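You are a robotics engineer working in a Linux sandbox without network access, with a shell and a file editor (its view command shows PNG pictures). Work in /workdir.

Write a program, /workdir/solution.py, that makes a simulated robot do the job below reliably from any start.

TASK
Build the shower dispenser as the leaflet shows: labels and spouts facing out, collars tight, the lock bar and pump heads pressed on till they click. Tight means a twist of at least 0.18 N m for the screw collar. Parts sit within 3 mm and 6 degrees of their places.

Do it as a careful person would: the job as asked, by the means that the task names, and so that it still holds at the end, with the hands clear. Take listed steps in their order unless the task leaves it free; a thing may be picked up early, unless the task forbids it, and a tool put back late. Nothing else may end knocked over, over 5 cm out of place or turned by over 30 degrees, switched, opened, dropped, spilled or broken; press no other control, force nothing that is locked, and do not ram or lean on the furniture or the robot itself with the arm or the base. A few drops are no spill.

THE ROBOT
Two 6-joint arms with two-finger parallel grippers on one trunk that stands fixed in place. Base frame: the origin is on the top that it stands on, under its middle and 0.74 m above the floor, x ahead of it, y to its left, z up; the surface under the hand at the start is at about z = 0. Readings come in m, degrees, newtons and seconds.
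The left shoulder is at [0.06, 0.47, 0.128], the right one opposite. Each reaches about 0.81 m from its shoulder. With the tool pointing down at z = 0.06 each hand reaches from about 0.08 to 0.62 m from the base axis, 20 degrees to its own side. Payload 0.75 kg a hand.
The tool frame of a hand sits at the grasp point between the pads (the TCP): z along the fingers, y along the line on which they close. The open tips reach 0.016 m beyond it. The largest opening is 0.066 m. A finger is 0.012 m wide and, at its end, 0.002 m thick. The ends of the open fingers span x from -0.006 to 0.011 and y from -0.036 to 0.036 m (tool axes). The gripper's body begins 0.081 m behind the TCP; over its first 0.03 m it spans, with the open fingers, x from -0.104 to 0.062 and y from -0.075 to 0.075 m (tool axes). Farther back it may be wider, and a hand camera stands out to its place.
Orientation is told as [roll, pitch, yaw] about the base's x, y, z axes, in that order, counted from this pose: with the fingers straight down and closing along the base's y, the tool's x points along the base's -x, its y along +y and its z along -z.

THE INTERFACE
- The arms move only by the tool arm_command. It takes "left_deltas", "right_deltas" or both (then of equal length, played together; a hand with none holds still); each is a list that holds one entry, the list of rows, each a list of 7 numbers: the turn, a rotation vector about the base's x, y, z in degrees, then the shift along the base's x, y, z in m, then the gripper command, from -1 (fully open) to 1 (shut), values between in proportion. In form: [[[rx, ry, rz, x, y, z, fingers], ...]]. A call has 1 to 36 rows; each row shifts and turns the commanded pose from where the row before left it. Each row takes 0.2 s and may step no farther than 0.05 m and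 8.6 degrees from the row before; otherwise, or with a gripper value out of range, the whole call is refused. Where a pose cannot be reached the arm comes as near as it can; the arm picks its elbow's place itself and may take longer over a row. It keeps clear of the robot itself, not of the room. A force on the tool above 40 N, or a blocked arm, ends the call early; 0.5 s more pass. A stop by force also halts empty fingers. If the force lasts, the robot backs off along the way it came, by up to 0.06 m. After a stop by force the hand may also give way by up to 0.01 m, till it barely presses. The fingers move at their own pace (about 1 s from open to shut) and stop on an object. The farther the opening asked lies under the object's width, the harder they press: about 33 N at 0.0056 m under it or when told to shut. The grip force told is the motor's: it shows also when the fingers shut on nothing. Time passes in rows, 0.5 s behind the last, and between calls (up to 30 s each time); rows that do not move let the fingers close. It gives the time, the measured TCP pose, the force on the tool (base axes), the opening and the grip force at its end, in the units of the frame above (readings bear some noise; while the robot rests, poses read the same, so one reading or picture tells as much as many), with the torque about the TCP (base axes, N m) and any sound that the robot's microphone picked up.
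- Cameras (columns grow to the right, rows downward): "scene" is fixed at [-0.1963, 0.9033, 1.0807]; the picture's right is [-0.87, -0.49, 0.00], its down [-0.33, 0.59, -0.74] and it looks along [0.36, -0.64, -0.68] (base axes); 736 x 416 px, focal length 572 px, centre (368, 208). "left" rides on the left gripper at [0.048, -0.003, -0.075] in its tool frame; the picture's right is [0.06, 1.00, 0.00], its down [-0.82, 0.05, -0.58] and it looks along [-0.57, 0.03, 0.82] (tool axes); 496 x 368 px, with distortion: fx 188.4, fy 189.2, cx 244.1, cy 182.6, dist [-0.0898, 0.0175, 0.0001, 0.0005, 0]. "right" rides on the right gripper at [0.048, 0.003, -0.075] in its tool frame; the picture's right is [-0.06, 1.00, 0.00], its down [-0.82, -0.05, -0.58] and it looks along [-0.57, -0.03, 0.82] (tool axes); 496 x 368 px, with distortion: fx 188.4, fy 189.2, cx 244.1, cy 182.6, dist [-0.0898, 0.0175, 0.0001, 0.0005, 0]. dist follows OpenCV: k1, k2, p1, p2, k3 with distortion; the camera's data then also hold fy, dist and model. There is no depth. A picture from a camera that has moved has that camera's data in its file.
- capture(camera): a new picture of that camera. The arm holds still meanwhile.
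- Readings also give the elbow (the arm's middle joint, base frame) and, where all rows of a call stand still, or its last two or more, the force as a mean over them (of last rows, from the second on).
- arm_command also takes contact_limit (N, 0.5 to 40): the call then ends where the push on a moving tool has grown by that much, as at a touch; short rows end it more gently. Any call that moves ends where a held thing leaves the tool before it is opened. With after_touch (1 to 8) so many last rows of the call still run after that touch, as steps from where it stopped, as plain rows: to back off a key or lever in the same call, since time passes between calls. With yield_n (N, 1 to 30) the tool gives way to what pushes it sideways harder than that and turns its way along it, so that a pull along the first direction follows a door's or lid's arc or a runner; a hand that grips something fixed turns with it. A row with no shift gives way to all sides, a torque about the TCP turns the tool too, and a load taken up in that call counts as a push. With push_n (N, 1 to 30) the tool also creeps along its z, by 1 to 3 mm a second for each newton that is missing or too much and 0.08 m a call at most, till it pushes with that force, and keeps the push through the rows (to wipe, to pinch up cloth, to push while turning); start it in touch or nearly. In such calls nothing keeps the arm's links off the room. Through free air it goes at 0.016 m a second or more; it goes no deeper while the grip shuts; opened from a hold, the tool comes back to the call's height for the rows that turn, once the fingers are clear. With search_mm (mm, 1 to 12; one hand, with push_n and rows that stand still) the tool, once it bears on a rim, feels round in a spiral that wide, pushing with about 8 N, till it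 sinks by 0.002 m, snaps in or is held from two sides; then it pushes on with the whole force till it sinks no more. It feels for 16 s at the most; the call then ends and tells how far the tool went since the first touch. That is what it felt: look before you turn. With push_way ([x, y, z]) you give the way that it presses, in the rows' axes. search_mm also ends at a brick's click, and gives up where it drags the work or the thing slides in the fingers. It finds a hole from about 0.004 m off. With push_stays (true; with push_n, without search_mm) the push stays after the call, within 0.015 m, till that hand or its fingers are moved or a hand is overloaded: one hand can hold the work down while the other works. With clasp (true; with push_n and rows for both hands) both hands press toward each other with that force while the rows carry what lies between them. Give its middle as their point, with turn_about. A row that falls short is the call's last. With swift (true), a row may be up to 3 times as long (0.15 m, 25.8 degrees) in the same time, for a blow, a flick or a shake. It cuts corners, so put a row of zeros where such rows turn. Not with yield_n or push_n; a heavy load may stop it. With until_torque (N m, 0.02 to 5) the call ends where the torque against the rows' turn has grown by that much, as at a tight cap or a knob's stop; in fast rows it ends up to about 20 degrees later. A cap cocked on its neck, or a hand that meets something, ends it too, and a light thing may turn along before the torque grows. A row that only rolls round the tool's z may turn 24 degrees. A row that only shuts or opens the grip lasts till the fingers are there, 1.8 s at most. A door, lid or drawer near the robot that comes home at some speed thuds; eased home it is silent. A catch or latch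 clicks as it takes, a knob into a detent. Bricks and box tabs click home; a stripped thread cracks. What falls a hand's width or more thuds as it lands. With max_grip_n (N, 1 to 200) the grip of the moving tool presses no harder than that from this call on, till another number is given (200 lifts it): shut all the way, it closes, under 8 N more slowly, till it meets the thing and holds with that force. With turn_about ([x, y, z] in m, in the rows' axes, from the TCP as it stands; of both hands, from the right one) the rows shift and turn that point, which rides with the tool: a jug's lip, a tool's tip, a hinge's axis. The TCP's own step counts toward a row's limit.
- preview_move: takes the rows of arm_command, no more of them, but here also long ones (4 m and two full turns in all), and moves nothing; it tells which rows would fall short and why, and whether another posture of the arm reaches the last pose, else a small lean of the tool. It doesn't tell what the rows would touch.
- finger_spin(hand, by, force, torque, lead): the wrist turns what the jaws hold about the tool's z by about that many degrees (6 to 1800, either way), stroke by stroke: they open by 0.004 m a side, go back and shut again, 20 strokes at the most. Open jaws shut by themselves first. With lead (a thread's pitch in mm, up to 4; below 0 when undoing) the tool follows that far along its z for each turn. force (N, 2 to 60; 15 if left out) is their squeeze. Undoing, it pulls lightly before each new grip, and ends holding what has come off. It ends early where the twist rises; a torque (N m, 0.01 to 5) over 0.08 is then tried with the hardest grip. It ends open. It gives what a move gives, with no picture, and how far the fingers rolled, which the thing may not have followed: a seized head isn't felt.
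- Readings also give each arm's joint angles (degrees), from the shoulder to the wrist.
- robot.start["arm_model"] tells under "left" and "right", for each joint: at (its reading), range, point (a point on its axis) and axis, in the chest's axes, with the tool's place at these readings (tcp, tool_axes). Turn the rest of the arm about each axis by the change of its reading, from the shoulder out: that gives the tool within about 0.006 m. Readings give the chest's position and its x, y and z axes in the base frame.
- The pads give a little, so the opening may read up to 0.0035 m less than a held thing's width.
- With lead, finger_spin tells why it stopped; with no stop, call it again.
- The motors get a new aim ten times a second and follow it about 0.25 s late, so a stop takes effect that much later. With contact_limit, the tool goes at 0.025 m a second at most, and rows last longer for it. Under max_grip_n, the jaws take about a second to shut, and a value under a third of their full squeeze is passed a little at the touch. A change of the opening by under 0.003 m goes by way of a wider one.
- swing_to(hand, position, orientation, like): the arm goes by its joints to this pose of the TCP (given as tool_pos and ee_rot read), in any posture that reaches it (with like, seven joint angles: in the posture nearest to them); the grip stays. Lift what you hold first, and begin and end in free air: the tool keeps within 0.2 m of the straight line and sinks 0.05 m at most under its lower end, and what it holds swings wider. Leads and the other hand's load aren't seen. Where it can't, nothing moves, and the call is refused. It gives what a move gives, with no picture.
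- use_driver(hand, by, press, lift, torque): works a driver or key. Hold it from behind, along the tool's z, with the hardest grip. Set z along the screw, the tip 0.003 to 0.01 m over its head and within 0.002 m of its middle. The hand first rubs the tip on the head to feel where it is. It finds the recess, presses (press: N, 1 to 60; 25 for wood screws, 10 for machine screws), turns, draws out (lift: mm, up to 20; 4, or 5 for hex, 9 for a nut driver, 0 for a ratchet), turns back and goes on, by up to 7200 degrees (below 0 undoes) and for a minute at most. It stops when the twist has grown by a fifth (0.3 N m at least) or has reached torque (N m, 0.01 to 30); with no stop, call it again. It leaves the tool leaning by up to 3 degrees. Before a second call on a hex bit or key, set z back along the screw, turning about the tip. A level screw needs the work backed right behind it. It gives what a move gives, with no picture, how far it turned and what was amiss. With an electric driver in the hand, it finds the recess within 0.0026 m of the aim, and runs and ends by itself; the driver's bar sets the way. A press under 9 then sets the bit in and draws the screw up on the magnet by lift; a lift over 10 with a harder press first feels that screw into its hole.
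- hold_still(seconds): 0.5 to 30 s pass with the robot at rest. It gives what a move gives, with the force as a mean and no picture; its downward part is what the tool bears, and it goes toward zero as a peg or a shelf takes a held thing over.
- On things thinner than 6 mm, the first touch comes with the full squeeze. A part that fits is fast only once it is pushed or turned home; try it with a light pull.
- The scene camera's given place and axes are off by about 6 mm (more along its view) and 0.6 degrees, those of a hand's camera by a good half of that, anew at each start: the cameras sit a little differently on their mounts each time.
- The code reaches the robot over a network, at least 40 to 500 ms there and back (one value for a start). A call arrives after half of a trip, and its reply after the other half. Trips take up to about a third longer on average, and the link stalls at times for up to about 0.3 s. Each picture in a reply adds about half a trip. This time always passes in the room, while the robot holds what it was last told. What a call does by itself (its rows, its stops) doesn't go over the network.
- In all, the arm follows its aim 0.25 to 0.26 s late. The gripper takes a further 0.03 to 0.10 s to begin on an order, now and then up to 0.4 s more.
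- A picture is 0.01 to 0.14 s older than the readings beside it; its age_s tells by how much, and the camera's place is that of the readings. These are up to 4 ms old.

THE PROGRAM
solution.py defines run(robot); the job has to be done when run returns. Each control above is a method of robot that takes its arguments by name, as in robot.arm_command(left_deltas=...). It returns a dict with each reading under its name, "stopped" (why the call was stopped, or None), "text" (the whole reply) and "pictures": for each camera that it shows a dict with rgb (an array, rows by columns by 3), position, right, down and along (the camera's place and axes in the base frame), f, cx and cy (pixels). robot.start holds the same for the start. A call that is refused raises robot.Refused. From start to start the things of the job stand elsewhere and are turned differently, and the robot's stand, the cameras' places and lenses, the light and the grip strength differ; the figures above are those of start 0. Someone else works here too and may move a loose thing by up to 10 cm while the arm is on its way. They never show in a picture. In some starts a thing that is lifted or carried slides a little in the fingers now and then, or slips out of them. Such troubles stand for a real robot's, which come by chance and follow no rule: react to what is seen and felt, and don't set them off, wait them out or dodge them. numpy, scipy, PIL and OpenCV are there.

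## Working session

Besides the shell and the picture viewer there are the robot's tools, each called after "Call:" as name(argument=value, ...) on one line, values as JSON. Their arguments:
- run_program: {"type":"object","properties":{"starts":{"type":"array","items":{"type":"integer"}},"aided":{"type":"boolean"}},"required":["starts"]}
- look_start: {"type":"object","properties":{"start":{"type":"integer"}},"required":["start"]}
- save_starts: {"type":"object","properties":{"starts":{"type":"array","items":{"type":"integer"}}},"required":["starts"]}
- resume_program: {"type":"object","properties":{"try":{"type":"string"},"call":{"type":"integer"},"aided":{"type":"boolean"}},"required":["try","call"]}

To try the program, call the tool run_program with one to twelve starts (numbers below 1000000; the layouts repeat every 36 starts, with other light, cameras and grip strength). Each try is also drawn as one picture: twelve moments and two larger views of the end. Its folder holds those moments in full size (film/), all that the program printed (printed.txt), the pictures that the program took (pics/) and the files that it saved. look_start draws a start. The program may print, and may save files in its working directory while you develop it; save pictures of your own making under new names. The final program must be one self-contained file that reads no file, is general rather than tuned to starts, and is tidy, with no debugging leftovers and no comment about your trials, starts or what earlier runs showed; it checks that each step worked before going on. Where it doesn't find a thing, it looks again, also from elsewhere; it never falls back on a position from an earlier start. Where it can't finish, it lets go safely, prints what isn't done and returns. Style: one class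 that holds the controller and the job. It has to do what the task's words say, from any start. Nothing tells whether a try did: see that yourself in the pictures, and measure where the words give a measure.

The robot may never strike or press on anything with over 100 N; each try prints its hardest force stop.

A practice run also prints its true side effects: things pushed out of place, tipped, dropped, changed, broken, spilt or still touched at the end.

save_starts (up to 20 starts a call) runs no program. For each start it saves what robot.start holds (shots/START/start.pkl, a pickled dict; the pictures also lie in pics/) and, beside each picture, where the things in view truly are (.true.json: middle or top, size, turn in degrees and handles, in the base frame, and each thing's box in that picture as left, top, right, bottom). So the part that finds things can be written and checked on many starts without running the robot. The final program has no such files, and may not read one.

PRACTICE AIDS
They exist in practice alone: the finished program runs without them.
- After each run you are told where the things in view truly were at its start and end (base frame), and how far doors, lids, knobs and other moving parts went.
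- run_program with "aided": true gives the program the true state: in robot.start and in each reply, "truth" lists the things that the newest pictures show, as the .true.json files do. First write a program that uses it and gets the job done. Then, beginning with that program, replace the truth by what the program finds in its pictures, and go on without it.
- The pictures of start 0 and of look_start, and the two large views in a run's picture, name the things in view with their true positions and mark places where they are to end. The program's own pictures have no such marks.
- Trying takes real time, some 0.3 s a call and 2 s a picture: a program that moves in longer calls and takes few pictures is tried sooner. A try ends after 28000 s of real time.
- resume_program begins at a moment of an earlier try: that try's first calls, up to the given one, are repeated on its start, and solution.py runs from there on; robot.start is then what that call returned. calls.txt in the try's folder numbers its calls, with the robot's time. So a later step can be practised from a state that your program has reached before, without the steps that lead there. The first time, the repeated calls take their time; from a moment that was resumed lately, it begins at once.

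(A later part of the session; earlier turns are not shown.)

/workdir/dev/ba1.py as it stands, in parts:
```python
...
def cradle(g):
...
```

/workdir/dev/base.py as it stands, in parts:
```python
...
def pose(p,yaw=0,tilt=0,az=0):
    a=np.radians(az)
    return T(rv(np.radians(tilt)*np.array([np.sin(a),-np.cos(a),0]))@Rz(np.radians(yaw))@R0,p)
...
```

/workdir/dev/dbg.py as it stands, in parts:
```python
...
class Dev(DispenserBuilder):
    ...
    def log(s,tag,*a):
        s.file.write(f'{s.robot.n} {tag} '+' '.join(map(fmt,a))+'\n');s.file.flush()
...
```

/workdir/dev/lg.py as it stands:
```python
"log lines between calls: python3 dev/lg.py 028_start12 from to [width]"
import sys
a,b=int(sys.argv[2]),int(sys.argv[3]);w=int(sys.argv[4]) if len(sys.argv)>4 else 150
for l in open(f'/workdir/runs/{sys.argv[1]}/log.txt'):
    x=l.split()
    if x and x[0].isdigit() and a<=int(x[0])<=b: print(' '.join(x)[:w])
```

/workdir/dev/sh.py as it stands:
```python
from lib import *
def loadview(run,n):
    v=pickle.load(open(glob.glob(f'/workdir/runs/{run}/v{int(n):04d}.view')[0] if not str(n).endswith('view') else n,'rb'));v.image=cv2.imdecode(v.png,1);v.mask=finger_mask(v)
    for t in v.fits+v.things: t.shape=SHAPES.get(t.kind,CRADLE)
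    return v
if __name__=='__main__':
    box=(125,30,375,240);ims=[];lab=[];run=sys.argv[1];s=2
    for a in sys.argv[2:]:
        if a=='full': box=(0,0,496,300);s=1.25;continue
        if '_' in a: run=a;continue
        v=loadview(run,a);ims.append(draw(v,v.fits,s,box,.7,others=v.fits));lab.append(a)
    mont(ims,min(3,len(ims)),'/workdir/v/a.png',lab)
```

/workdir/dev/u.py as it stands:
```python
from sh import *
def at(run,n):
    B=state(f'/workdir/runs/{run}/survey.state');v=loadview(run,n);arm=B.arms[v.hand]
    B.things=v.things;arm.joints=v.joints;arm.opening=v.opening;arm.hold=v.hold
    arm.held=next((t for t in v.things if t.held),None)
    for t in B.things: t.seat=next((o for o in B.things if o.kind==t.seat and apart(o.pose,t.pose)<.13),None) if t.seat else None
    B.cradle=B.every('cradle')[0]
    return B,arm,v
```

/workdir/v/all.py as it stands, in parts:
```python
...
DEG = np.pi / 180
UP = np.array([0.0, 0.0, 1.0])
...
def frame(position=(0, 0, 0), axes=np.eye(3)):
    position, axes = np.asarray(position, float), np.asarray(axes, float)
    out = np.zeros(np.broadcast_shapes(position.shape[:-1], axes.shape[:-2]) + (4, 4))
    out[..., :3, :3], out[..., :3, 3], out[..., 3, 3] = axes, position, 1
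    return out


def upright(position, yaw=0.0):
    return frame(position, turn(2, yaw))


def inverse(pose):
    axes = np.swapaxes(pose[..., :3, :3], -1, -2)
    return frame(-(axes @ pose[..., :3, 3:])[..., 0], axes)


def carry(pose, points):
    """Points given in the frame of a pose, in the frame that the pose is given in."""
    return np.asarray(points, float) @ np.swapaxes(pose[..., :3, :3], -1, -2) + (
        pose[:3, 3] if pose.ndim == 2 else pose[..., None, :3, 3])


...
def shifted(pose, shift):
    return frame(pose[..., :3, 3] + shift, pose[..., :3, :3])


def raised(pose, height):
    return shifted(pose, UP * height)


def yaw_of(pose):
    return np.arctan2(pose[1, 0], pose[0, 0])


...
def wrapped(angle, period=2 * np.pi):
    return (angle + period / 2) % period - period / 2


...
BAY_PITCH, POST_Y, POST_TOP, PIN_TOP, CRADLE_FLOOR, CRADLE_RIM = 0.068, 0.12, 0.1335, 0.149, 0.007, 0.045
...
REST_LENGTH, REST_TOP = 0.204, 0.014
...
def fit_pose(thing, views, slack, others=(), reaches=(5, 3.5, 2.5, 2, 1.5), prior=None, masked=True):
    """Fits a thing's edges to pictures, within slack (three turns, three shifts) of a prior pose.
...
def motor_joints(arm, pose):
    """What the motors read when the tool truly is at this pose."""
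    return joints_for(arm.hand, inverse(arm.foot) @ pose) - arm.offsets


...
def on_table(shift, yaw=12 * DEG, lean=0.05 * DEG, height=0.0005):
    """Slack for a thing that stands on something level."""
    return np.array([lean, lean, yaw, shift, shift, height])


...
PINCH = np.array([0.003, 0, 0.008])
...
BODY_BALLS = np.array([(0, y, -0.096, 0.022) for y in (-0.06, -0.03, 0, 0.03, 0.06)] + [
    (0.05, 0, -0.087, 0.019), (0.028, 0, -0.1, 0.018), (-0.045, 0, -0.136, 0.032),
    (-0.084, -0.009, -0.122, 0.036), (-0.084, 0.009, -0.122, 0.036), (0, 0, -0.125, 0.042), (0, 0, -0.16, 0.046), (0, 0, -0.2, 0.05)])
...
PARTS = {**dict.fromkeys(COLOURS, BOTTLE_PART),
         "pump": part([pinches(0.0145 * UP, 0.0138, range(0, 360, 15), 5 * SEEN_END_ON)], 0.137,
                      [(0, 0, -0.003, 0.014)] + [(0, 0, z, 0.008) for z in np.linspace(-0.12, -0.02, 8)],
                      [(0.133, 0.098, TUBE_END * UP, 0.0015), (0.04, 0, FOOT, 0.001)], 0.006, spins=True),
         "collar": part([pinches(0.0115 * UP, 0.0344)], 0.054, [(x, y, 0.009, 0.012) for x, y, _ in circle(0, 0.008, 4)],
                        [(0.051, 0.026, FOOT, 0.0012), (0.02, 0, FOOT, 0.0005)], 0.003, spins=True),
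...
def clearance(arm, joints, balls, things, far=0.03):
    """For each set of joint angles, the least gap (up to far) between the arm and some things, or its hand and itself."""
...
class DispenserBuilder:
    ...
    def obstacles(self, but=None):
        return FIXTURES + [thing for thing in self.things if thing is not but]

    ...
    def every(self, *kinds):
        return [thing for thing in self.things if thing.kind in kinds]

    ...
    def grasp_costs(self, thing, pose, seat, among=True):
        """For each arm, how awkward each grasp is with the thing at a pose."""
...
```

```bash
cd /workdir; cat src/b_shape.py | sed -n 95,259p; ls runs/030_start21 | head -20; ls runs/030_start21/film
```

```text
BOTTLE_TOP, BOTTLE_HALF, NECK_RADIUS = 0.141, 0.0248, 0.0128
RACK_TOP, RACK_PITCH, TUBE_END, PUMP_TOP = 0.136, 0.06, -0.125, 0.04
COLLAR_RADIUS, COLLAR_TOP, HEAD_TOP, BAR_THICKNESS = 0.017, 0.0184, 0.022, 0.006
REST_LENGTH, REST_TOP = 0.204, 0.014
THREAD_START, THREAD_LENGTH, THREAD_PITCH, HEAD_SEAT = -0.005, 0.006, 0.003, 0.027


def bottle_shape(colour):
    """Origin: the middle of its foot. The label is on its -x face."""
    inner = BOTTLE_HALF - 0.005
    edges = [rod((x, y, 0.01), (x, y, 0.118), 0.005, 10) for x in (-inner, inner) for y in (-inner, inner)]
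    edges += [ring(BOTTLE_TOP, 0.0102, 16, -1), rod((0, 0, 0.127), (0, 0, 0.139), NECK_RADIUS, 2)]
    for k in (-1, 1):
        edges += [line((-inner, k * BOTTLE_HALF, z), (inner, k * BOTTLE_HALF, z), 5, (0, k, 0)) for z in (0.0027, 0.1217)]
        edges += [line((k * BOTTLE_HALF, -inner, z), (k * BOTTLE_HALF, inner, z), 5, (k, 0, 0)) for z in (0.0027, 0.1217)]
    solids = [block(BOTTLE_HALF, inner, 0.0027, 0.1217), block(inner, BOTTLE_HALF, 0.0027, 0.1217),
              block(0.0232, 0.0232, 0, 0.1235), cylinder(NECK_RADIUS, 0.12, BOTTLE_TOP - 0.001)]
    corners = [-0.02, 0.02]
    probes = [(lattice(corners, corners, [0.12]), colour, 2), (lattice(corners, corners, [0.02, 0.07]), colour, 1),
              (circle(0.135, 0.008, 3), colour, 0.5), (circle(0.125, 0.048, 8), "not " + colour, 1)]
    return shape(edges, solids, probes, [(circle(0.12, 0.018, 5), colour, 2), (lattice([0], [0], [0.02, 0.07]), colour, 1)], np.pi / 2, 6)


def pump_shape(capped=False):
    """Origin: the underside of its flange. capped: as it looks under its tight collar."""
    edges = [rod((0, 0, 0.008), (0, 0, 0.02), 0.0069, 4), ring(0.021, 0.0068, 14),
             rod((0, 0, 0.025), (0, 0, 0.038), 0.0038, 3), ring(PUMP_TOP, 0.0027, 8)]
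    solids = [cylinder(0.0067, 0, 0.0208), cylinder(0.0038, 0, PUMP_TOP - 0.0005), cylinder(0.0133, 0, 0.003),
              cylinder(0.0084, -0.026, 0), cylinder(0.0031, TUBE_END, 0)]
    if capped:
        edges += [ring(0.0065, 0.0073, 14, 1), ring(0.0065, 0.0172, 20)]
        solids += [cylinder(0.017, -0.011, 0.0065)]
    else:
        edges += [ring(0.003, 0.0133, 20), ring(0, 0.0133, 16, 1), rod((0, 0, -0.004), (0, 0, -0.024), 0.0084, 3, 1),
                  rod((0, 0, -0.04), (0, 0, -0.12), 0.0031, 8, 1), ring(TUBE_END, 0.0031, 8, 1)]
    probes = [(np.r_[circle(0.003, 0.009, 6), between((0, 0, 0.01), (0, 0, 0.04), 3)], "pale", 1),
              (circle(0.003, 0.02, 8), "not pale", 1)]
    return shape(edges, solids, probes, probes, cell=0.003, places=3000)


def rack_shape():
    edges = [rectangle(0.02, 0.095, RACK_TOP, 4, 16)]
    edges += [line((x, y, 0.005), (x, y, 0.13), 6) for x in (-0.02, 0.02) for y in (-0.095, 0.095)]
    solids = [block(0.02, 0.095, RACK_TOP - 0.008, RACK_TOP)] + [block(0.02, 0.00475, 0, RACK_TOP, y=y) for y in (-0.09025, 0.09025)]
    probes = [(lattice([-0.014, 0.014], [-0.088, -0.03, 0.03, 0.088], [RACK_TOP]), "wood", 2),
              (lattice([-0.012, 0.012], [-0.09, 0.09], [0.02, 0.07]), "wood", 1),
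              (lattice([-0.04, 0.04], [-0.06, 0, 0.06], [RACK_TOP]), "not wood", 1)]
    return shape(edges, solids, probes, [(circle(RACK_TOP, 0.018, 6), "wood", 1), (circle(RACK_TOP, 0.006, 3), "pale", 1)], np.pi, 45, 0.004, 400)


def collar_shape():
    edges = [ring(COLLAR_TOP, COLLAR_RADIUS, 30), ring(COLLAR_TOP, 0.0076, 14), ring(0.0011, COLLAR_RADIUS, 30, -1),
             rod((0, 0, 0.003), (0, 0, 0.016), COLLAR_RADIUS, 3, -1)]
    probes = [(circle(0.014, 0.0125, 8), "dark", 1), (circle(0.009, 0.028, 12), "not dark", 1)]
    return shape(edges, [cylinder(COLLAR_RADIUS, 0.0011, COLLAR_TOP)], probes, probes, cell=0.004, places=6000)


def head_shape():
    """Origin: the middle of its underside. The spout points along -x."""
    edges = [torus(0.0193, 0.0126, 0.0016, 32, (-2.75, 2.75)), rod((0, 0, 0.002), (0, 0, 0.015), 0.0109, 3),
             ring(0.0003, 0.0109, 20), rod((-0.014, 0, 0.018), (-0.036, 0, 0.018), 0.0032, 9),
             line((-0.0371, -0.002, 0.0188), (-0.0371, 0.002, 0.0188), 2, (-1, 0, 0))]
    solids = [cylinder(0.0109, 0, 0.019), cylinder(0.012, 0.0183, 0.0203), cylinder(0.009, 0.019, HEAD_TOP),
              block(0.0135, 0.0024, 0.0156, 0.0204, x=-0.0235)]
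    probes = [(np.r_[circle(0.018, 0.007, 6), [(0, 0, 0.006)]], "pale", 1),
              (between((-0.016, 0, 0.018), (-0.036, 0, 0.018), 4), "pale", 0.6),
              (np.r_[circle(0.012, 0.023, 8, arc=(-2.4, 2.4)), lattice([-0.03], [-0.012, 0.012], [0.018])], "table", 1)]
    return shape(edges, solids, probes, [(circle(0.018, 0.007, 4), "pale", 1), (circle(0.012, 0.023, 6), "table", 1)], 2 * np.pi, 24, 0.004, 800)


def bar_shape():
    """Origin: the middle of its underside."""
    edges = [rectangle(0.027, 0.132, z, 5, 20) for z in (0.0005, BAR_THICKNESS)]
    edges += [ring(z, 0.0195, 16, y=k * BAY_PITCH) for k in (-1, 0, 1) for z in (BAR_THICKNESS,)]
    edges += [ring(BAR_THICKNESS, 0.0038, 6, y=k * POST_Y) for k in (-1, 1)]
    solids = [block(0.00375, 0.132, 0, BAR_THICKNESS, x=k * 0.02325) for k in (-1, 1)]
    solids += [block(0.027, half, 0, BAR_THICKNESS, y=k * y) for k in (-1, 1) for half, y in ((0.0145, 0.034), (0.0143, 0.1018))]
    probes = [(np.r_[lattice([-0.018, 0.018], [-0.122, -0.1, -0.034, 0.034, 0.1, 0.122], [0.005]),
                     lattice([-0.023, 0.023], [-0.068, 0, 0.068], [0.005])], "plain", 1),
              (np.r_[lattice([-0.04, 0.04], np.linspace(-0.12, 0.12, 5), [0.003]),
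                     lattice([-0.015, 0.015], [-0.146, 0.146], [0.003])], "not plain", 0.8),
              (lattice([-0.008, 0.008], [-0.068, 0, 0.068], [0.005]), "not plain", 0.4)]
    return shape(edges, solids, probes, [(circle(0.005, 0.023, 8), "plain", 1), (circle(0.005, 0.008, 4), "not plain", 1)], np.pi, 60, 0.004, 500)


def rest_shape():
    """The low wooden trestle on the table. Origin: under the middle of one end, as the bar may cover the other."""
    middle, ends = REST_LENGTH / 2, (0, REST_LENGTH)
    edges = [rectangle(0.0055, 0.09, 0.01, 0, 10, 0, middle)] + [rectangle(0.035, 0.004, REST_TOP, 6, 1, 0, y) for y in ends]
    solids = [block(0.0055, 0.1, 0, 0.01, y=middle)] + [block(0.035, 0.004, 0, REST_TOP, y=y) for y in ends]
    probes = [(lattice([0], middle + np.linspace(-0.09, 0.09, 7), [0.008]), "wood", 1),
              (lattice([-0.028, -0.015, 0.015, 0.028], ends, [0.01]), "wood", 1),
              (lattice([-0.022, 0.022], middle + np.array([-0.12, -0.07, 0, 0.07, 0.12]), [0.008]), "not wood", 1)]
    return shape(edges, solids, probes, [(circle(0.01, 0, 1), "wood", 1)], 2 * np.pi, 120, 0.004, 300)


def leaflet_shape():
    """A tent card that faces along -x."""
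    foot, top, half = np.array([-0.0964, 0, 0.005]), np.array([0.053, 0, 0.262]), np.array([0, 0.21, 0])
    edges = [line(foot - half, foot + half, 30, (-1, 0, 0), 1), line(top - half, top + half, 10, (1, 0, 1), 1)]
    edges += [line(foot + k * half, top + k * half, 20, (0, k, 0), 1) for k in (-1, 1)]
    solids = [block((0.096 - x) / 2, 0.21, 0, z, x=(0.096 + x) / 2)
              for (x, _, _), (_, _, z) in zip(between(foot, top, 8) - (0.004, 0, 0), between(foot, top, 8) + 0.012 * UP)]
    face = between(foot, top, 12)
    probes = [(shifted(frame(face[[0, 3, 7]])[:, None], between(-1.1 * half, 1.1 * half, 5))[..., :3, 3].reshape(-1, 3), "pale", 1),
              (lattice([-0.12], np.linspace(-0.2, 0.2, 7), [0]), "table", 1),
              (np.r_[face[:2] + 1.12 * half, face[:2] - 1.12 * half], "table", 0.7)]
    return shape(edges, solids, probes, [(circle(0.15, 0.03, 4), "pale", 1), (circle(0, 0.14, 4), "table", 0.5)], 75 * DEG, 15, 0.012, 2000)


def finger_shape(opening):
    """The outlines of the two fingers as their camera sees them, in the tool frame."""
    edges = []
    for k in (-1, 1):
        at = np.array([0, k * opening / 2, 0]) + FINGER_OUTLINE * (1, k, 1)
        edges += [line(at[0], at[1], 14, (0, 0, 1), -1), line(at[2], at[3], 14, (0, -k, 0), -1)]
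    return shape(edges, [])


FINGER_OUTLINE = np.array([(7.5, 1.0, 17.4), (16.2, 17.0, -23.2), (-0.8, -0.5, 15.4), (-16.8, 3.8, -31.6)]) / 1000
FINGER_PARTS = [np.array(corners) / 1000 for corners in (
    [(7.5, 0, 17.4), (-0.8, -0.5, 15.4), (7.5, 1.5, 17.4), (-0.8, 1.5, 15.4),
     (19, 4.8, -38), (19, 23, -38), (-23.7, 5.7, -52), (-23.7, 23, -52)],
    [(24, 5, -42), (24, 24, -42), (-23.7, 5.7, -52), (-23.7, 24, -52),
     (21, 6, -73), (21, 24, -73), (-18, 6, -73), (-18, 24, -73)])]


# ------------------------------------------------------------------ solids

def gather(things):
    """The solids of some things, with the poses that take base points into each one's frame."""
    poses = [thing.pose @ frame(thing.shape.solids[:, :3]) for thing in things]
    solids = np.vstack([np.zeros((0, 7))] + [thing.shape.solids for thing in things])
    return Record(into=inverse(np.concatenate([np.zeros((0, 4, 4))] + poses)),
                  half=solids[:, None, 3:6], round=solids[:, None, 6] > 0)


def distance_to(solids, points):
    """Signed distance from each point to the nearest solid."""
    local = carry(solids.into, points)
    over = np.abs(local) - solids.half
    radial = np.hypot(local[..., 0], local[..., 1]) - solids.half[..., 0]
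    over[..., 0] = np.where(solids.round, radial, over[..., 0])
    over[..., 1] = np.where(solids.round, -1, over[..., 1])
    outside = np.maximum(over, 0)
    gap = np.sqrt(np.einsum("snk,snk->sn", outside, outside))
    gap += np.minimum(np.maximum(np.maximum(over[..., 0], over[..., 1]), over[..., 2]), 0)
    return gap.min(0, initial=1.0)


def hidden_by(solids, eye, points, skin=0.0004):
    """Which points a solid hides from the eye."""
    start = carry(solids.into, eye[None])
    way = carry(solids.into, points) - start
    way[np.abs(way) < 1e-9] = 1e-9
    half = solids.half - skin
    a, b = (-half - start) / way, (half - start) / way
    enter, leave = np.minimum(a, b).max(-1), np.maximum(a, b).min(-1)
    square, mixed = (way[..., :2] ** 2).sum(-1), (way[..., :2] * start[..., :2]).sum(-1)
    root = np.sqrt(np.maximum(mixed ** 2 - square * ((start[..., :2] ** 2).sum(-1) - half[..., 0] ** 2), 0))
    enter = np.where(solids.round, np.maximum(enter, (-mixed - root) / square), enter)
    leave = np.where(solids.round, np.minimum(leave, (-mixed + root) / square), leave)
    return ((enter < leave) & (enter < 1) & (leave > 0)).any(0)
aims.pkl
calls.txt
end.state
film
film.png
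log.txt
pics
printed.txt
solution.py
survey.state
v0063.view
v0065.view
v0071.view
v0074.view
v0076.view
v0084.view
v0092.view
v0095.view
v0098.view
v0100.view
00_0s.png
01_51s.png
02_98s.png
03_245s.png
04_386s.png
05_593s.png
06_819s.png
07_1021s.png
08_1259s.png
09_1725s.png
10_2126s.png
11_2511s.png
```

```bash
cd /workdir; sed -n 60,95p src/b_shape.py; cd dev; python3 lg.py 030_start21 1320 1460 170 | cut -c1-150 | grep -v "lower" | head -50; ls ../runs/030_start21/*.view | sed 's/.*v0*//;s/.view//' | awk '$1>685 && $1<800' | tr '\n' ' '
```

```text
def shape(edges, solids, probes=(), core=None, period=0.0, yaws=1, cell=0.005, places=400):
    """probes: (points, colour, weight) that a search tests, at so many yaws, on a grid of this cell;
    core: probes that hold at any yaw, and pick so many places; period: the span of the yaws."""
    solids = np.array(solids, float).reshape(-1, 7)
    hulls = [solid[:3] + solid[3:6] * (np.r_[circle(-1, 1.08, 8), circle(1, 1.08, 8)] if solid[6]
                                       else lattice([-1, 1], [-1, 1], [-1, 1])) for solid in solids]
    return Record(edges=np.vstack([np.zeros((0, 11)), *edges]), solids=solids, hulls=hulls, probes=probes, core=core,
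                  period=period, yaws=yaws, cell=cell, places=places)


BAY_PITCH, POST_Y, POST_TOP, PIN_TOP, CRADLE_FLOOR, CRADLE_RIM = 0.068, 0.12, 0.1335, 0.149, 0.007, 0.045


def cradle_shape():
    edges = [rectangle(0.0396, 0.1347, 0.007, 8, 24)]
    solids = [block(0.0396, 0.1347, 0, 0.007)]
    for k in (-1, 1):
        edges += [line((k * 0.0307, -0.1, CRADLE_RIM), (k * 0.0307, 0.1, CRADLE_RIM), 20, (k, 0, 0), 1),
                  line((k * 0.0272, -0.1, CRADLE_RIM), (k * 0.0272, 0.1, CRADLE_RIM), 20, (-k, 0, 0), 1),
                  line((-0.025, k * 0.0951, CRADLE_RIM), (0.025, k * 0.0951, CRADLE_RIM), 8, (0, -k, 0), 1),
                  rectangle(0.025, 0.0069, CRADLE_RIM, 8, 0, 1, k * 0.034),
                  line((-0.0116, k * 0.1566, 0.0036), (0.0116, k * 0.1566, 0.0036), 4, (0, k, 0)),
                  rectangle(0.0116, 0.009, 0.0036, 0, 3, 0, k * 0.147),
                  rod((0, k * POST_Y, 0.05), (0, k * POST_Y, POST_TOP), 0.0069, 10),
                  ring(POST_TOP, 0.0069, 10, 1, y=k * POST_Y),
                  rod((0, k * POST_Y, 0.1355), (0, k * POST_Y, 0.146), 0.003, 3)]
        solids += [block(0.00175, 0.1026, 0, CRADLE_RIM, x=k * 0.02895),
                   block(0.0307, 0.00375, 0, CRADLE_RIM, y=k * 0.09885),
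                   block(0.0307, 0.0069, 0, CRADLE_RIM, y=k * 0.034),
                   cylinder(0.0069, 0, POST_TOP, y=k * POST_Y), cylinder(0.003, POST_TOP, PIN_TOP, y=k * POST_Y)]
    probes = [(lattice([-0.03, 0, 0.03], np.linspace(-0.125, 0.125, 7), [0.007]), "plain", 1),
              (np.r_[lattice([-0.058, 0.058], np.linspace(-0.13, 0.13, 7), [0.007]),
                     lattice([-0.028, 0.028], [-0.15, 0.15], [0.007])], "table", 1)]
    return shape(edges, solids, probes, [(circle(0.007, 0.015, 3), "plain", 1)], np.pi, 45, 0.006, 1500)

1325 feel bar True 33 (1.2 21.8) [-2. 0.3 5. ]
1326 press 10 [ 0.1 -0.1 -1.9] [-0.9 3.5 8.8]
1327 press 15 [ 0.2 -0.3 0. ] [-1. 4.7 16.1]
1328 press 19 [-0. -0.6 -0.1] [-2. 9. 17.5]
1330 SETBACK the bar does not go into its place 2297.5
1335 held bar m0.81/73 [19.7 -0.3 -0.4] [ 0. -0.3 -3.9] T [0.191, 0.368, 0.056] y89 t20 z0.009 53.8
1345 sight/confirm bar m0.92/96 [ 0. -0.1 -0.2] [0.2 0.4 1.1] T [0.191, 0.37, 0.017] y90 t0 z0.014 14.6
1345 MOVE bar left 3.5 l-30 y270 z-2.0 l-30 y90 z-2.0 t 2334
1347 sight/reach_for bar m0.95/98 [-0.1 0.3 0.1] [ 0.2 0. -0. ] T [0.191, 0.37, 0.017] y90 t0 z0.014 14.5
1349 sight/reach_for bar m0.84/92 [-0.1 -0.5 -0. ] [ 0.2 -0. -0.3] T [0.191, 0.37, 0.017] y90 t0 z0.014 14.3
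1353 shut 53.2 27.2
1355 held bar m0.76/66 [-8.1 0.1 -0.5] [-0.1 -1.1 0.4] T [0.192, 0.369, 0.047] y89 t8 z0.026 44.7
1359 held bar m0.76/65 [-0.4 0. 0.2] [ 0. 0.2 -0.4] T [0.25, 0.091, 0.206] y-90 t0 z0.202
1359 sight/approach cradle m0.70/45 [ 0. -0.1 -0. ] [-0.1 -0.8 0.2] 0.2
1361 held bar m0.75/63 [0.2 0. 0.1] [-0. 0. 0.] T [0.251, 0.049, 0.204] y-90 t0 z0.2
1384 # arm_command {'heard': 'snap'}
1384 feel bar True 18 (1.9 21.6) [-0.4 0.1 6.2]
1388 sight/confirm bar m0.92/91 [ 0.1 -0. 0.1] [-0.2 -0. 0. ] T [0.25, 0.05, 0.137] y-90 t0 z0.134 133.5
1388 MOVE head left 1.2 l-10 y322 z13.0 l-10 y322 z13.0 t 2406
1393 sight/reach_for head m0.83/58 [-0. 0. -0.9] [ 0.1 -0.2 0.2] T [0.168, 0.0, 0.011] y168 t0 z0.0 0.5
1395 sight/reach_for head m0.80/57 [-0. 0. 0.7] [ 0.1 0.2 -0.1] T [0.168, 0.0, 0.011] y168 t0 z0.0 0.4
1399 shut 22.4 27.2
1401 held head m0.89/39 [-0.5 1. -0.9] [-0.7 -0.8 2.4] T [0.168, -0.001, 0.042] y167 t1 z0.031 33.4
1405 held head m0.81/39 [-0.1 0.2 -0.9] [-0. -0.3 0.1] T [0.271, 0.095, 0.228] y-89 t2 z0.217
1405 sight/approach pump m0.75/65 [ 0.1 -0.2 0.1] [ 0.3 -0.7 0. ] T [0.251, 0.119, 0.106] y-45 t0 z0.024 148.7
1407 held head m0.74/40 [ 0.1 0.2 -0.1] [-0. 0.1 -0. ] T [0.239, 0.118, 0.224] y-88 t2 z0.213
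1418 feel head True 0 (0.3 6.1) [-0.2 0.2 6.1]
1419 # arm_command {'heard': 'snap'}
1419 press 10 [-0.2 0.3 -4.2] [ 0.8 -3. 9.8]
1423 sight/confirm head m0.84/58 [0.1 0.1 0.2] [ 0.4 -0.7 0.2] T [0.238, 0.118, 0.186] y-88 t1 z0.175 176.0
1423 look_at fit_head
1425 sight/fit_head head m0.80/63 [ 0. -0.1 1.4] [ 0.1 -0.8 -0. ] T [0.238, 0.118, 0.186] y-88 t1 z0.175 175.9
1425 MOVE head right 1.2 l-20 y204 z13.0 l-20 y204 z13.0 t 2471
1429 sight/reach_for head m0.92/52 [0. 0. 1.5] [ 0.6 0.1 -0. ] T [0.104, -0.16, 0.011] y60 t0 z0.0 0.2
1431 sight/reach_for head m0.75/50 [0. 0. 0.1] [ 0.2 0. -0. ] T [0.104, -0.16, 0.011] y60 t0 z0.0 0.2
1435 shut 23.1 27.3
1437 held head m0.80/38 [-0.1 2.7 -1.5] [ 0.1 -0.6 -7.4] T [0.107, -0.159, 0.039] y60 t1 z0.028 21.8
1439 held head m0.80/35 [-0.1 0.1 -0.4] [0.1 0.1 0.1] T [0.149, -0.162, 0.062] y61 t3 z0.05 43.6
1448 sight/confirm head m0.64/55 [0. 0. 2.2] [-1.5 1.4 -0. ] T [0.101, -0.157, 0.011] y64 t0 z0.0 0.2
1448 SETBACK the head slid in the fingers 2510.0
1448 saved end t 2510 cpu 212 MB 374
```

View /workdir/runs/030_start21/film/09_1725s.png

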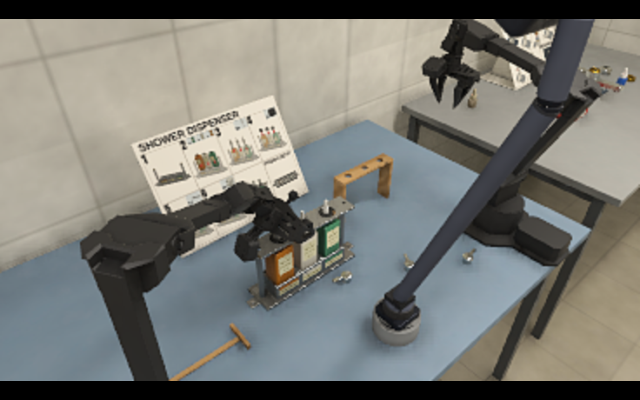

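```bash
cd /workdir/dev; cat > t1.py <<'E'
from u import *
for run,n in (('030_start21',696),('030_start21',796),('030_start21',1226),('030_start21',1361),('030_start27',None)):
    if n is None:
        import glob
        ns=[int(l.split()[0]) for l in open(f'/workdir/runs/{run}/log.txt') if 'held bar' in l];n=ns[-1]
    B,arm,v=at(run,n)
    goal=B.cradle.pose@frame(POST_TOP*UP)
    if abs(wrapped(yaw_of(goal)-yaw_of(arm.held.pose)))>1.5: goal=goal@upright((0,0,0),np.pi)
    tool=goal@inverse(arm.hold)
    out=[]
    for h in (0,0.005,0.013,0.02):
        q=motor_joints(arm,raised(tool,h)[None]);out.append(clearance(arm,q,BODY_BALLS,B.obstacles(arm.held))[0]*1e3)
    print(run,n,'lean %.1f'%(np.arccos(-tool[2,2])/DEG),np.round(out,1))
B,arm,v=at('030_start21',696);bar=arm.held;arm.held=None;B.restless=0;B.bumps=np.zeros((0,3))
c=B.grasp_costs(bar,B.cradle.pose@frame(POST_TOP*UP),B.cradle)
G=PARTS['bar'].grasps
for h in c:
    for k in np.argsort(c[h])[:8]:
        g=G[k]
        print(h,'%.2f'%c[h][k],'l%.0f y%.0f z%.1f'%(np.arcsin(-g.tool[2,0])/DEG,yaw_of(g.tool)/DEG+180,carry(g.tool,PINCH)[2]*1e3))
E
python3 t1.py; cd ../runs; for d in 028_start* 030_start*; do awk -v d=$d '/MOVE bar/{m=$6" "$7" "$8;f=1;next} f==1&&/shut/{f=2;next} f==2&&/held bar/{print d,m,$5,$6,$7,$8,$(NF-3),$(NF-2),$(NF-1);f=0}' $d/log.txt; done | cut -c1-90
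```

```text
030_start21 696 lean 38.0 [ 0.  5. 13. 20.]
030_start21 796 lean 42.7 [-7.3 -2.3  3.9  9.3]
030_start21 1226 lean 40.2 [-1.8  3.2 10.4 16.3]
030_start21 1361 lean 37.6 [ 2.3  7.3 15.3 22.3]
030_start27 625 lean 30.4 [14.7 19.5 27.3 30. ]
left 0.55 l-0 y270 z-2.0
left 0.66 l10 y270 z-2.0
left 0.80 l-10 y270 z-2.0
left 0.83 l-10 y90 z-2.0
left 0.92 l-0 y90 z-2.0
left 1.12 l-20 y90 z-2.0
left 1.18 l10 y90 z-2.0
left 1.66 l-30 y90 z-2.0
right 1.17 l10 y90 z-2.0
right 1.34 l-10 y270 z-2.0
right 1.45 l-20 y270 z-2.0
right 1.68 l-30 y270 z-2.0
right 2.33 l40 y90 z-2.0
right 2.49 l20 y90 z1.0
right 2.78 l10 y90 z1.0
right 2.85 l-10 y270 z1.0
028_start10 l-0 y270 z8.5 [ 0.1 -0.1 -0.1] y-19 t2 z0.028
028_start10 l10 y270 z-2.0 [0.1 0.1 0.1] [ y-90 t0 z0.044
028_start12 l-0 y270 z8.5 [ 0.1 0. -0.1] y-115 t0 z0.029
028_start12 l-0 y270 z-2.0 [0.2 0.1 0. ] y-90 t0 z0.044
028_start15 l-0 y90 z1.0 [0. 0. 0.2] [0.2 y-126 t3 z0.028
028_start18 l-0 y270 z8.5 [ 0.1 -0.2 -0.3] y30 t1 z0.025
028_start18 l10 y270 z-2.0 [0.3 0.1 0.1] [0. y90 t0 z0.044
028_start19 l-0 y270 z8.5 [ 0.1 -0.2 0.4] y157 t1 z0.028
028_start19 l10 y270 z-2.0 [ 0.1 -0.1 0.1] y89 t1 z0.043
028_start29 l-0 y270 z1.0 [-0. -0. 0.] [ y163 t4 z0.027
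030_start20 l-10 y270 z8.5 [ 0.3 -0.1 0.1] y-91 t0 z0.042
030_start20 l10 y270 z-2.0 [ 0.4 -0. -0.1] y-90 t0 z0.044
030_start21 l-0 y270 z8.5 [0.6 0.2 0.2] [-0.4 y97 t0 z0.028
030_start21 l-30 y270 z-2.0 [-8.1 0. -0.3] [-0.1 y89 t7 z0.027
030_start21 l-30 y270 z-2.0 [-10.1 0. -0.3] [ y90 t13 z0.016
030_start21 l-30 y270 z-2.0 [-10.5 -0. -0.4] [-0.1 y90 t10 z0.021
030_start21 l-30 y270 z-2.0 [-8.1 0.1 -0.5] [-0.1 y89 t8 z0.026
030_start23 l-0 y90 z8.5 [ 0.3 -0.1 -0.4] y7 t12 z0.028
030_start23 l-20 y90 z-2.0 [ 0.1 -0. 0. y-90 t1 z0.035
030_start24 l-0 y270 z8.5 [ 1.1 -0.1 -1.1] y-100 t2 z0.022
030_start24 l-0 y90 z-2.0 [-0.3 0. 0.1] [ y-97 t3 z0.033
030_start25 l-0 y90 z8.5 [0.1 0.1 1.3] [-0.4 y-169 t0 z0.029
030_start25 l-20 y90 z-2.0 [-8.9 0.1 -0.2] [-0.1 y90 t8 z0.026
030_start26 l-10 y270 z8.5 [ 0.3 -0.1 0.1] y92 t0 z0.028
030_start26 l-0 y270 z-2.0 [ 0.2 0. -0.1] y90 t3 z0.034
030_start27 l-0 y270 z8.5 [0.5 0.9 1.2] [-0.6 y-28 t5 z0.0
030_start27 l-0 y270 z8.5 [-0.1 0.1 -0.1] [-0.3 y-29 t5 z0.03
030_start27 l-30 y270 z-2.0 [-1.2 0.1 -0.3] [-0. y-90 t0 z0.043
030_start28 l-10 y90 z1.0 [ 0. -0.1 -0. y-4 t4 z0.026
```

```bash
cd /workdir/dev; cat > t1.py <<'E'
from u import *
B,arm,v=at('030_start21',696);bar=arm.held;arm.held=None;B.restless=0;B.bumps=np.zeros((0,3))
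rest=B.every('rest')[0];print(rest.pose[:3,3],yaw_of(rest.pose)/DEG)
G=PARTS['bar'].grasps
def gs(g): return 'l%.0f y%.0f z%.1f'%(np.arcsin(-g.tool[2,0])/DEG,yaw_of(g.tool)/DEG+180,carry(g.tool,PINCH)[2]*1e3)
for dy in (0,-.06,-.1,-.15,-.2):
 for x,y in ((0,0),(-.018,0),(0.018,0),(0,.02),(0,-.02),(.018,.02),(-.018,.02),(.018,-.02),(-.018,-.02)):
    r=shifted(rest.pose,(0,dy,0));old=rest.pose;rest.pose=r
    p=r@frame((x,REST_LENGTH/2+y,REST_TOP))
    c=B.grasp_costs(bar,p,None)['left'];rest.pose=old
    if dy==0 or (x,y)==(0,0): print(np.round(p[:2,3],3),[ '%.2f '%c[k]+gs(G[k]) for k in np.argsort(np.where(np.arange(len(G))<20,c,np.inf))[:4]])
E
python3 t1.py; cat lay.py | head -30
```

```text
[ 0.19  0.27 -0.  ] 0.09952617347146128
[0.19 0.37] ['1.55 l-30 y270 z-2.0', '2.38 l30 y90 z-2.0', '2.50 l-20 y270 z-2.0', '3.32 l40 y90 z-2.0']
[0.17 0.37] ['6.16 l-30 y270 z-2.0', '7.20 l30 y90 z-2.0', 'inf l10 y90 z-2.0', 'inf l-0 y90 z-2.0']
[0.21 0.37] ['0.81 l-10 y270 z-2.0', '1.00 l-20 y270 z-2.0', '1.13 l20 y90 z-2.0', '1.55 l-30 y270 z-2.0']
[0.19 0.39] ['8.42 l40 y90 z-2.0', 'inf l-0 y90 z-2.0', 'inf l10 y90 z-2.0', 'inf l-0 y270 z-2.0']
[0.19 0.35] ['0.66 l-10 y270 z-2.0', '0.87 l10 y90 z-2.0', '0.99 l-20 y270 z-2.0', '1.24 l20 y90 z-2.0']
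[0.21 0.39] ['2.08 l-30 y270 z-2.0', '2.81 l30 y90 z-2.0', '3.06 l40 y90 z-2.0', '3.13 l-20 y270 z-2.0']
[0.17 0.39] ['inf l-0 y90 z-2.0', 'inf l-0 y270 z-2.0', 'inf l10 y90 z-2.0', 'inf l10 y270 z-2.0']
[0.21 0.35] ['0.56 l-0 y270 z-2.0', '0.65 l-0 y90 z-2.0', '0.67 l-10 y270 z-2.0', '0.78 l10 y90 z-2.0']
[0.17 0.35] ['0.99 l-20 y270 z-2.0', '1.55 l-30 y270 z-2.0', '1.88 l20 y90 z-2.0', '2.48 l30 y90 z-2.0']
[0.19 0.31] ['0.55 l-0 y270 z-2.0', '0.66 l-10 y270 z-2.0', '0.67 l-0 y90 z-2.0', '0.67 l10 y270 z-2.0']
[0.19 0.27] ['0.55 l-0 y270 z-2.0', '0.67 l10 y270 z-2.0', '0.68 l-0 y90 z-2.0', '0.77 l-10 y90 z-2.0']
[0.19 0.22] ['0.66 l10 y270 z-2.0', '0.69 l-0 y90 z-2.0', '0.78 l-10 y90 z-2.0', '1.21 l20 y270 z-2.0']
[0.19 0.17] ['inf l-0 y90 z-2.0', 'inf l-0 y270 z-2.0', 'inf l10 y90 z-2.0', 'inf l10 y270 z-2.0']
"layouts from the saved truths"
from lib import *
KN={'orange':'orange','white':'white','green':'green','dip tube':'pump','collar':'collar','head':'head','lock bar':'bar','leaflet':'leaflet'}
def layout(s):
    T={}
    for f in glob.glob(f'/workdir/shots/{s}/**/*.true.json',recursive=True):
        d=json.load(open(f));d=d if isinstance(d,list) else d.get('things',d)
        for x in d: T[x['name'],tuple(x['centre'])]=x
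    out=[]
    for x in T.values():
        k=[v for a,v in KN.items() if a in x['name']][0];P=upright((*x['centre'][:2],0),(x['yaw']+90)*DEG)
        if k=='head': P=P@frame((.0123,0,0))
        if k=='bar': P=raised(P,x['centre'][2]-.003)
        if k=='pump': P=raised(P,RACK_TOP)
        out.append(Record(kind=k,shape=SHAPES[k],pose=P,seat=None))
    y=np.mean([t.pose[:2,3] for t in out if t.kind=='pump'],0);y=((y+(-.095,.29))/.05).round()*.05
    return out,y
def mk(k,P): return Record(kind=k,shape=SHAPES.get(k,CRADLE),pose=P,seat=None)
def unit_at(y,level=4):
    C=upright((*y,0));o=[mk('cradle',C),mk('rack',C@frame((.095,-.29,0)))]
    for b,d in BAYS.items():
        o+=[mk(k,C@frame((0,d,z))) for k,z in ((b,.007),('pump',.148),('collar',.137),('head',.175))[:level]]
    if level>3: o.append(mk('bar',C@frame(POST_TOP*UP)))
    return o
ARMS={h:Record(hand=h,offsets=np.zeros(6),foot=np.eye(4)) for h in SIDE}
```

```bash
cd /workdir/runs; for d in 030_start*; do echo "== $d"; grep "sight/fit_head" $d/log.txt | cut -c1-120; grep "END.*head" $d/log.txt | cut -c1-80 | awk '{print $(NF-4),$(NF-3),$(NF-2)}' | tr '\n' ';'; echo; done
```

```text
== 030_start20
741 sight/fit_head head m0.74/52 [ 0.  -0.   1.6] [-0.2 -0.5 -0. ] T [0.287, 0.068, 0.186] y-93 t1 z0.175 175.9
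842 sight/fit_head head m0.80/53 [0.  0.  3.8] [ 0.2 -0.4 -0. ] T [0.288, 0.0, 0.186] y-92 t1 z0.175 176.0
880 sight/fit_head head m0.81/65 [-0.4  0.  -3.9] [ 0.2 -0.   0.2] T [0.288, -0.069, 0.185] y-85 t3 z0.173 175.6
0.186] -93.0 1;0.186] -92.0 1;0.185] -85.0 3;
== 030_start21
1425 sight/fit_head head m0.80/63 [ 0.  -0.1  1.4] [ 0.1 -0.8 -0. ] T [0.238, 0.118, 0.186] y-88 t1 z0.175 175.9

== 030_start23
667 sight/fit_head head m0.84/57 [-0.  0. -2.] [ 0.8 -0.3 -0.1] T [0.238, -0.082, 0.186] y-90 t2 z0.175 176.2
712 sight/fit_head head m0.90/62 [-0.1  0.1  2.4] [0.  0.2 0. ] T [0.238, -0.151, 0.186] y-88 t1 z0.175 176.8
745 sight/fit_head head m0.88/66 [ 0.1 -0.2  0.1] [-0.4 -0.   0.3] T [0.238, -0.218, 0.186] y-89 t3 z0.174 175.6
0.186] -88.0 1;0.186] -89.0 3;0.186] -90.0 2;
== 030_start24
938 sight/fit_head head m0.66/58 [-0.  -0.2  4.2] [-0.3  0.2  0.3] T [0.287, 0.169, 0.187] y-91 t1 z0.176 176.3
1002 sight/fit_head head m0.80/57 [-0.1  0.1  3.4] [-0.1 -0.6  0.3] T [0.287, 0.099, 0.186] y-88 t1 z0.175 176.3
1017 sight/fit_head head m0.74/56 [-0.   0.1  4.3] [0.2 0.1 0.4] T [0.287, 0.099, 0.186] y-88 t1 z0.175 177.1
1032 sight/fit_head head m0.76/62 [ 0.  -0.1 -4.8] [ 0.1 -0.   0.1] T [0.287, 0.1, 0.186] y-92 t1 z0.175 177.2
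1050 sight/fit_head head m0.80/57 [0.  0.  1.5] [1.2 0.5 0.4] T [0.288, 0.1, 0.186] y-89 t1 z0.175 177.7
1115 sight/fit_head head m0.78/66 [ 0.1 -0.  -0.4] [-0.2 -0.1  0.3] T [0.287, 0.031, 0.186] y-88 t1 z0.175 176.7
0.187] -91.0 1;0.186] -88.0 1;0.186] -89.0 1;
== 030_start25
793 sight/fit_head head m0.94/65 [-0.3  0.  -0.7] [-0.6 -0.2  0.1] T [0.238, 0.118, 0.186] y-88 t2 z0.174 175.5
828 sight/fit_head head m0.84/64 [-0.  -0.1 -0.2] [ 0.1  0.2 -0.2] T [0.237, 0.05, 0.186] y-91 t1 z0.175 175.8
866 sight/fit_head head m0.81/65 [ 0.2 -0.   0.4] [0.4 0.1 0.1] T [0.238, -0.016, 0.186] y-92 t1 z0.175 176.2
0.186] -88.0 2;0.186] -92.0 1;0.186] -91.0 1;
== 030_start26
902 sight/fit_head head m0.82/62 [-0.1  0.1  4. ] [-0.  -0.2 -0.2] T [0.287, 0.167, 0.186] y-87 t1 z0.175 175.4
917 sight/fit_head head m0.75/63 [ 0.   0.1 -1.6] [-0.1 -0.1  0.1] T [0.287, 0.167, 0.186] y-88 t1 z0.175 175.7
956 sight/fit_head head m0.86/64 [-0.1  0.1  0.3] [-0.1 -0.1 -0. ] T [0.288, 0.101, 0.186] y-92 t1 z0.175 176.2
971 sight/fit_head head m0.88/66 [ 0.  -0.2 -3.4] [-0.2  0.2  0. ] T [0.288, 0.101, 0.186] y-92 t1 z0.175 176.4
1033 sight/fit_head head m0.87/63 [-0.3 -0.2  2.1] [-0.1 -0.3 -0. ] T [0.287, 0.031, 0.186] y-87 t3 z0.174 175.7
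0.186] -92.0 1;0.186] -88.0 1;0.186] -87.0 3;
== 030_start27
679 sight/fit_head head m0.94/56 [ 0.1 -0.   0.5] [-0.2  0.1 -0. ] T [0.288, -0.032, 0.186] y-90 t1 z0.175 176.0
710 sight/fit_head head m0.84/61 [ 0.1 -0.  -0.6] [-0.3  0.2  0.2] T [0.288, -0.1, 0.186] y-92 t2 z0.174 175.6
725 sight/fit_head head m0.87/66 [-0.  -0.2  1.1] [-0.9  0.2  0.1] T [0.287, -0.099, 0.186] y-91 t2 z0.175 175.5
759 sight/fit_head head m0.93/65 [0.2 0.  0.3] [-0.1  0.3  0.2] T [0.288, -0.167, 0.186] y-92 t2 z0.175 175.9
0.186] -92.0 2;0.186] -91.0 2;0.186] -90.0 1;
== 030_start28
838 sight/fit_head head m0.89/62 [0.  0.2 0.6] [-0.1 -0.7  0.1] T [0.287, 0.068, 0.186] y-89 t1 z0.175 176.4
879 sight/fit_head head m0.88/52 [-0.  -0.1 -0. ] [-0.1 -0.1 -0.1] T [0.288, 0.001, 0.186] y-91 t2 z0.175 176.0
914 sight/fit_head head m0.88/58 [-0.1 -0.1 -1.8] [-0.2 -0.1  0.1] T [0.288, -0.068, 0.186] y-89 t2 z0.174 176.6
0.186] -89.0 2;0.186] -91.0 2;0.186] -89.0 1;
```

```bash
cd /workdir/dev; cat > t2.py <<'E'
from u import *
import glob,re
E=[]
for d in sorted(glob.glob('/workdir/runs/0[23][08]_start*')):
    run=d.split('/')[-1]
    if run[:3] not in('028','030'): continue
    for l in open(d+'/log.txt'):
        if 'sight/fit_head' in l:
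            n=int(l.split()[0]);B,arm,v=at(run,n);f=v.fits[-1]
            T=min([x for x in v.truth if 'head' in x['name']],key=lambda x:np.linalg.norm(np.array(x['centre'])[:2]-f.pose[:2,3]))
            TB=[x for x in v.truth if 'lock bar' in x['name']][0]
            bar=B.every('bar')[0]
            fb=fit_pose(Record(shape=bar.shape,pose=bar.pose),[v],on_table(0.004,3*DEG,1*DEG,0.002),[t for t in B.things if t is not bar],(9,6,4,3,2,1.5,1.5))
            y=yaw_of(f.pose)/DEG;yb=wrapped(yaw_of(fb.pose),np.pi)/DEG;yc=yaw_of(B.cradle.pose)/DEG
            cam=v.pose[:3,3]-f.pose[:3,3]
            print(run,n,v.hand[0],'true %.1f est %.1f rel %.1f | bar %.1f(T%.1f) m%.2f/%d crad %.1f'%(T['yaw']+90,y-yc,y-yb,yb,TB['yaw']+90,fb.match,fb.seen,yc),np.round(cam*1e3))
            E.append((y-yc-T['yaw']-90,y-yb-T['yaw']-90))
E=np.array(E);print(E.mean(0),E.std(0),np.abs(E).max(0))
E
python3 t2.py
```

```text
030_start20 741 l true -3.0 est -0.4 rel -0.3 | bar 0.1(T0.0) m0.89/113 crad 0.2 [-18.   1. 147.]
030_start20 842 l true -2.0 est 0.3 rel 0.3 | bar 0.2(T0.0) m0.88/95 crad 0.2 [-18.   2. 149.]
030_start20 880 r true 5.0 est 2.8 rel 2.8 | bar 0.2(T0.0) m0.89/63 crad 0.2 [-57.  27. 131.]
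030_start21 1425 l true 2.0 est 1.5 rel 1.4 | bar 0.3(T0.0) m0.95/64 crad 0.2 [-12. -39. 139.]
030_start23 667 r true 0.0 est -0.6 rel -0.5 | bar -0.1(T180.0) m0.87/101 crad 0.0 [ 29.  14. 136.]
030_start23 712 r true 2.0 est 2.2 rel 2.0 | bar 0.2(T180.0) m0.88/98 crad 0.0 [-24.  33. 146.]
030_start23 745 r true 1.0 est -0.0 rel -0.2 | bar 0.2(T180.0) m0.93/106 crad 0.0 [-72.  -8. 122.]
030_start24 938 l true -1.0 est 0.0 rel -0.1 | bar 0.3(T180.0) m0.91/81 crad 0.2 [-48. -23. 142.]
030_start24 1002 l true 2.0 est 3.7 rel 3.7 | bar 0.3(T180.0) m0.83/102 crad 0.2 [-23. -11. 138.]
030_start24 1017 l true 2.0 est 4.3 rel 4.2 | bar 0.3(T180.0) m0.86/86 crad 0.2 [-22.  -1. 132.]
030_start24 1032 l true -2.0 est -4.8 rel -4.9 | bar 0.3(T180.0) m0.89/96 crad 0.2 [-45.  10. 145.]
030_start24 1050 l true 1.0 est 1.4 rel 1.3 | bar 0.4(T180.0) m0.84/107 crad 0.2 [-24.   9. 134.]
030_start24 1115 l true 2.0 est -0.7 rel -0.7 | bar 0.3(T180.0) m0.82/102 crad 0.2 [-61.  -9. 133.]
030_start25 793 l true 2.0 est -1.0 rel -1.2 | bar -0.1(T0.0) m0.87/95 crad -0.3 [-52.  28. 133.]
030_start25 828 l true -1.0 est 0.4 rel 0.2 | bar -0.1(T0.0) m0.91/98 crad -0.3 [-53. -17. 126.]
030_start25 866 r true -2.0 est -3.2 rel -3.4 | bar -0.1(T0.0) m0.87/89 crad -0.3 [-61. -30. 131.]
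030_start26 902 l true 3.0 est 4.7 rel 4.5 | bar 0.3(T180.0) m0.88/104 crad 0.1 [-38. -10. 127.]
030_start26 917 l true 2.0 est -1.6 rel -1.9 | bar 0.4(T180.0) m0.88/97 crad 0.1 [-36.  45. 124.]
030_start26 956 l true -2.0 est -4.1 rel -4.3 | bar 0.3(T180.0) m0.85/101 crad 0.1 [-47.  20. 136.]
030_start26 971 l true -2.0 est -3.4 rel -3.6 | bar 0.3(T180.0) m0.90/83 crad 0.1 [-54.  -2. 143.]
030_start26 1033 l true 3.0 est 2.5 rel 2.2 | bar 0.4(T180.0) m0.83/92 crad 0.1 [-34.  43. 137.]
030_start27 679 r true 0.0 est 0.5 rel 0.5 | bar 0.3(T180.0) m0.91/86 crad 0.3 [ -0.  19. 132.]
030_start27 710 r true -2.0 est -4.7 rel -4.7 | bar 0.3(T180.0) m0.89/105 crad 0.3 [-30.  26. 136.]
030_start27 725 r true -1.0 est 1.1 rel 1.0 | bar 0.4(T180.0) m0.85/106 crad 0.3 [-60.  -9. 133.]
030_start27 759 r true -2.0 est 0.2 rel 0.1 | bar 0.5(T180.0) m0.86/55 crad 0.3 [-62.  -5. 138.]
030_start28 838 l true 1.0 est 0.0 rel 0.4 | bar -0.7(T0.0) m0.89/64 crad -0.3 [-24. -35. 137.]
030_start28 879 r true -1.0 est -2.6 rel -2.5 | bar -0.5(T0.0) m0.94/62 crad -0.3 [ -9.  12. 143.]
030_start28 914 r true 1.0 est -1.1 rel -1.2 | bar -0.3(T0.0) m0.88/90 crad -0.3 [-36.   4. 152.]
[-0.37 -0.46] [1.88 1.9 ] [3.59 3.87]
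```

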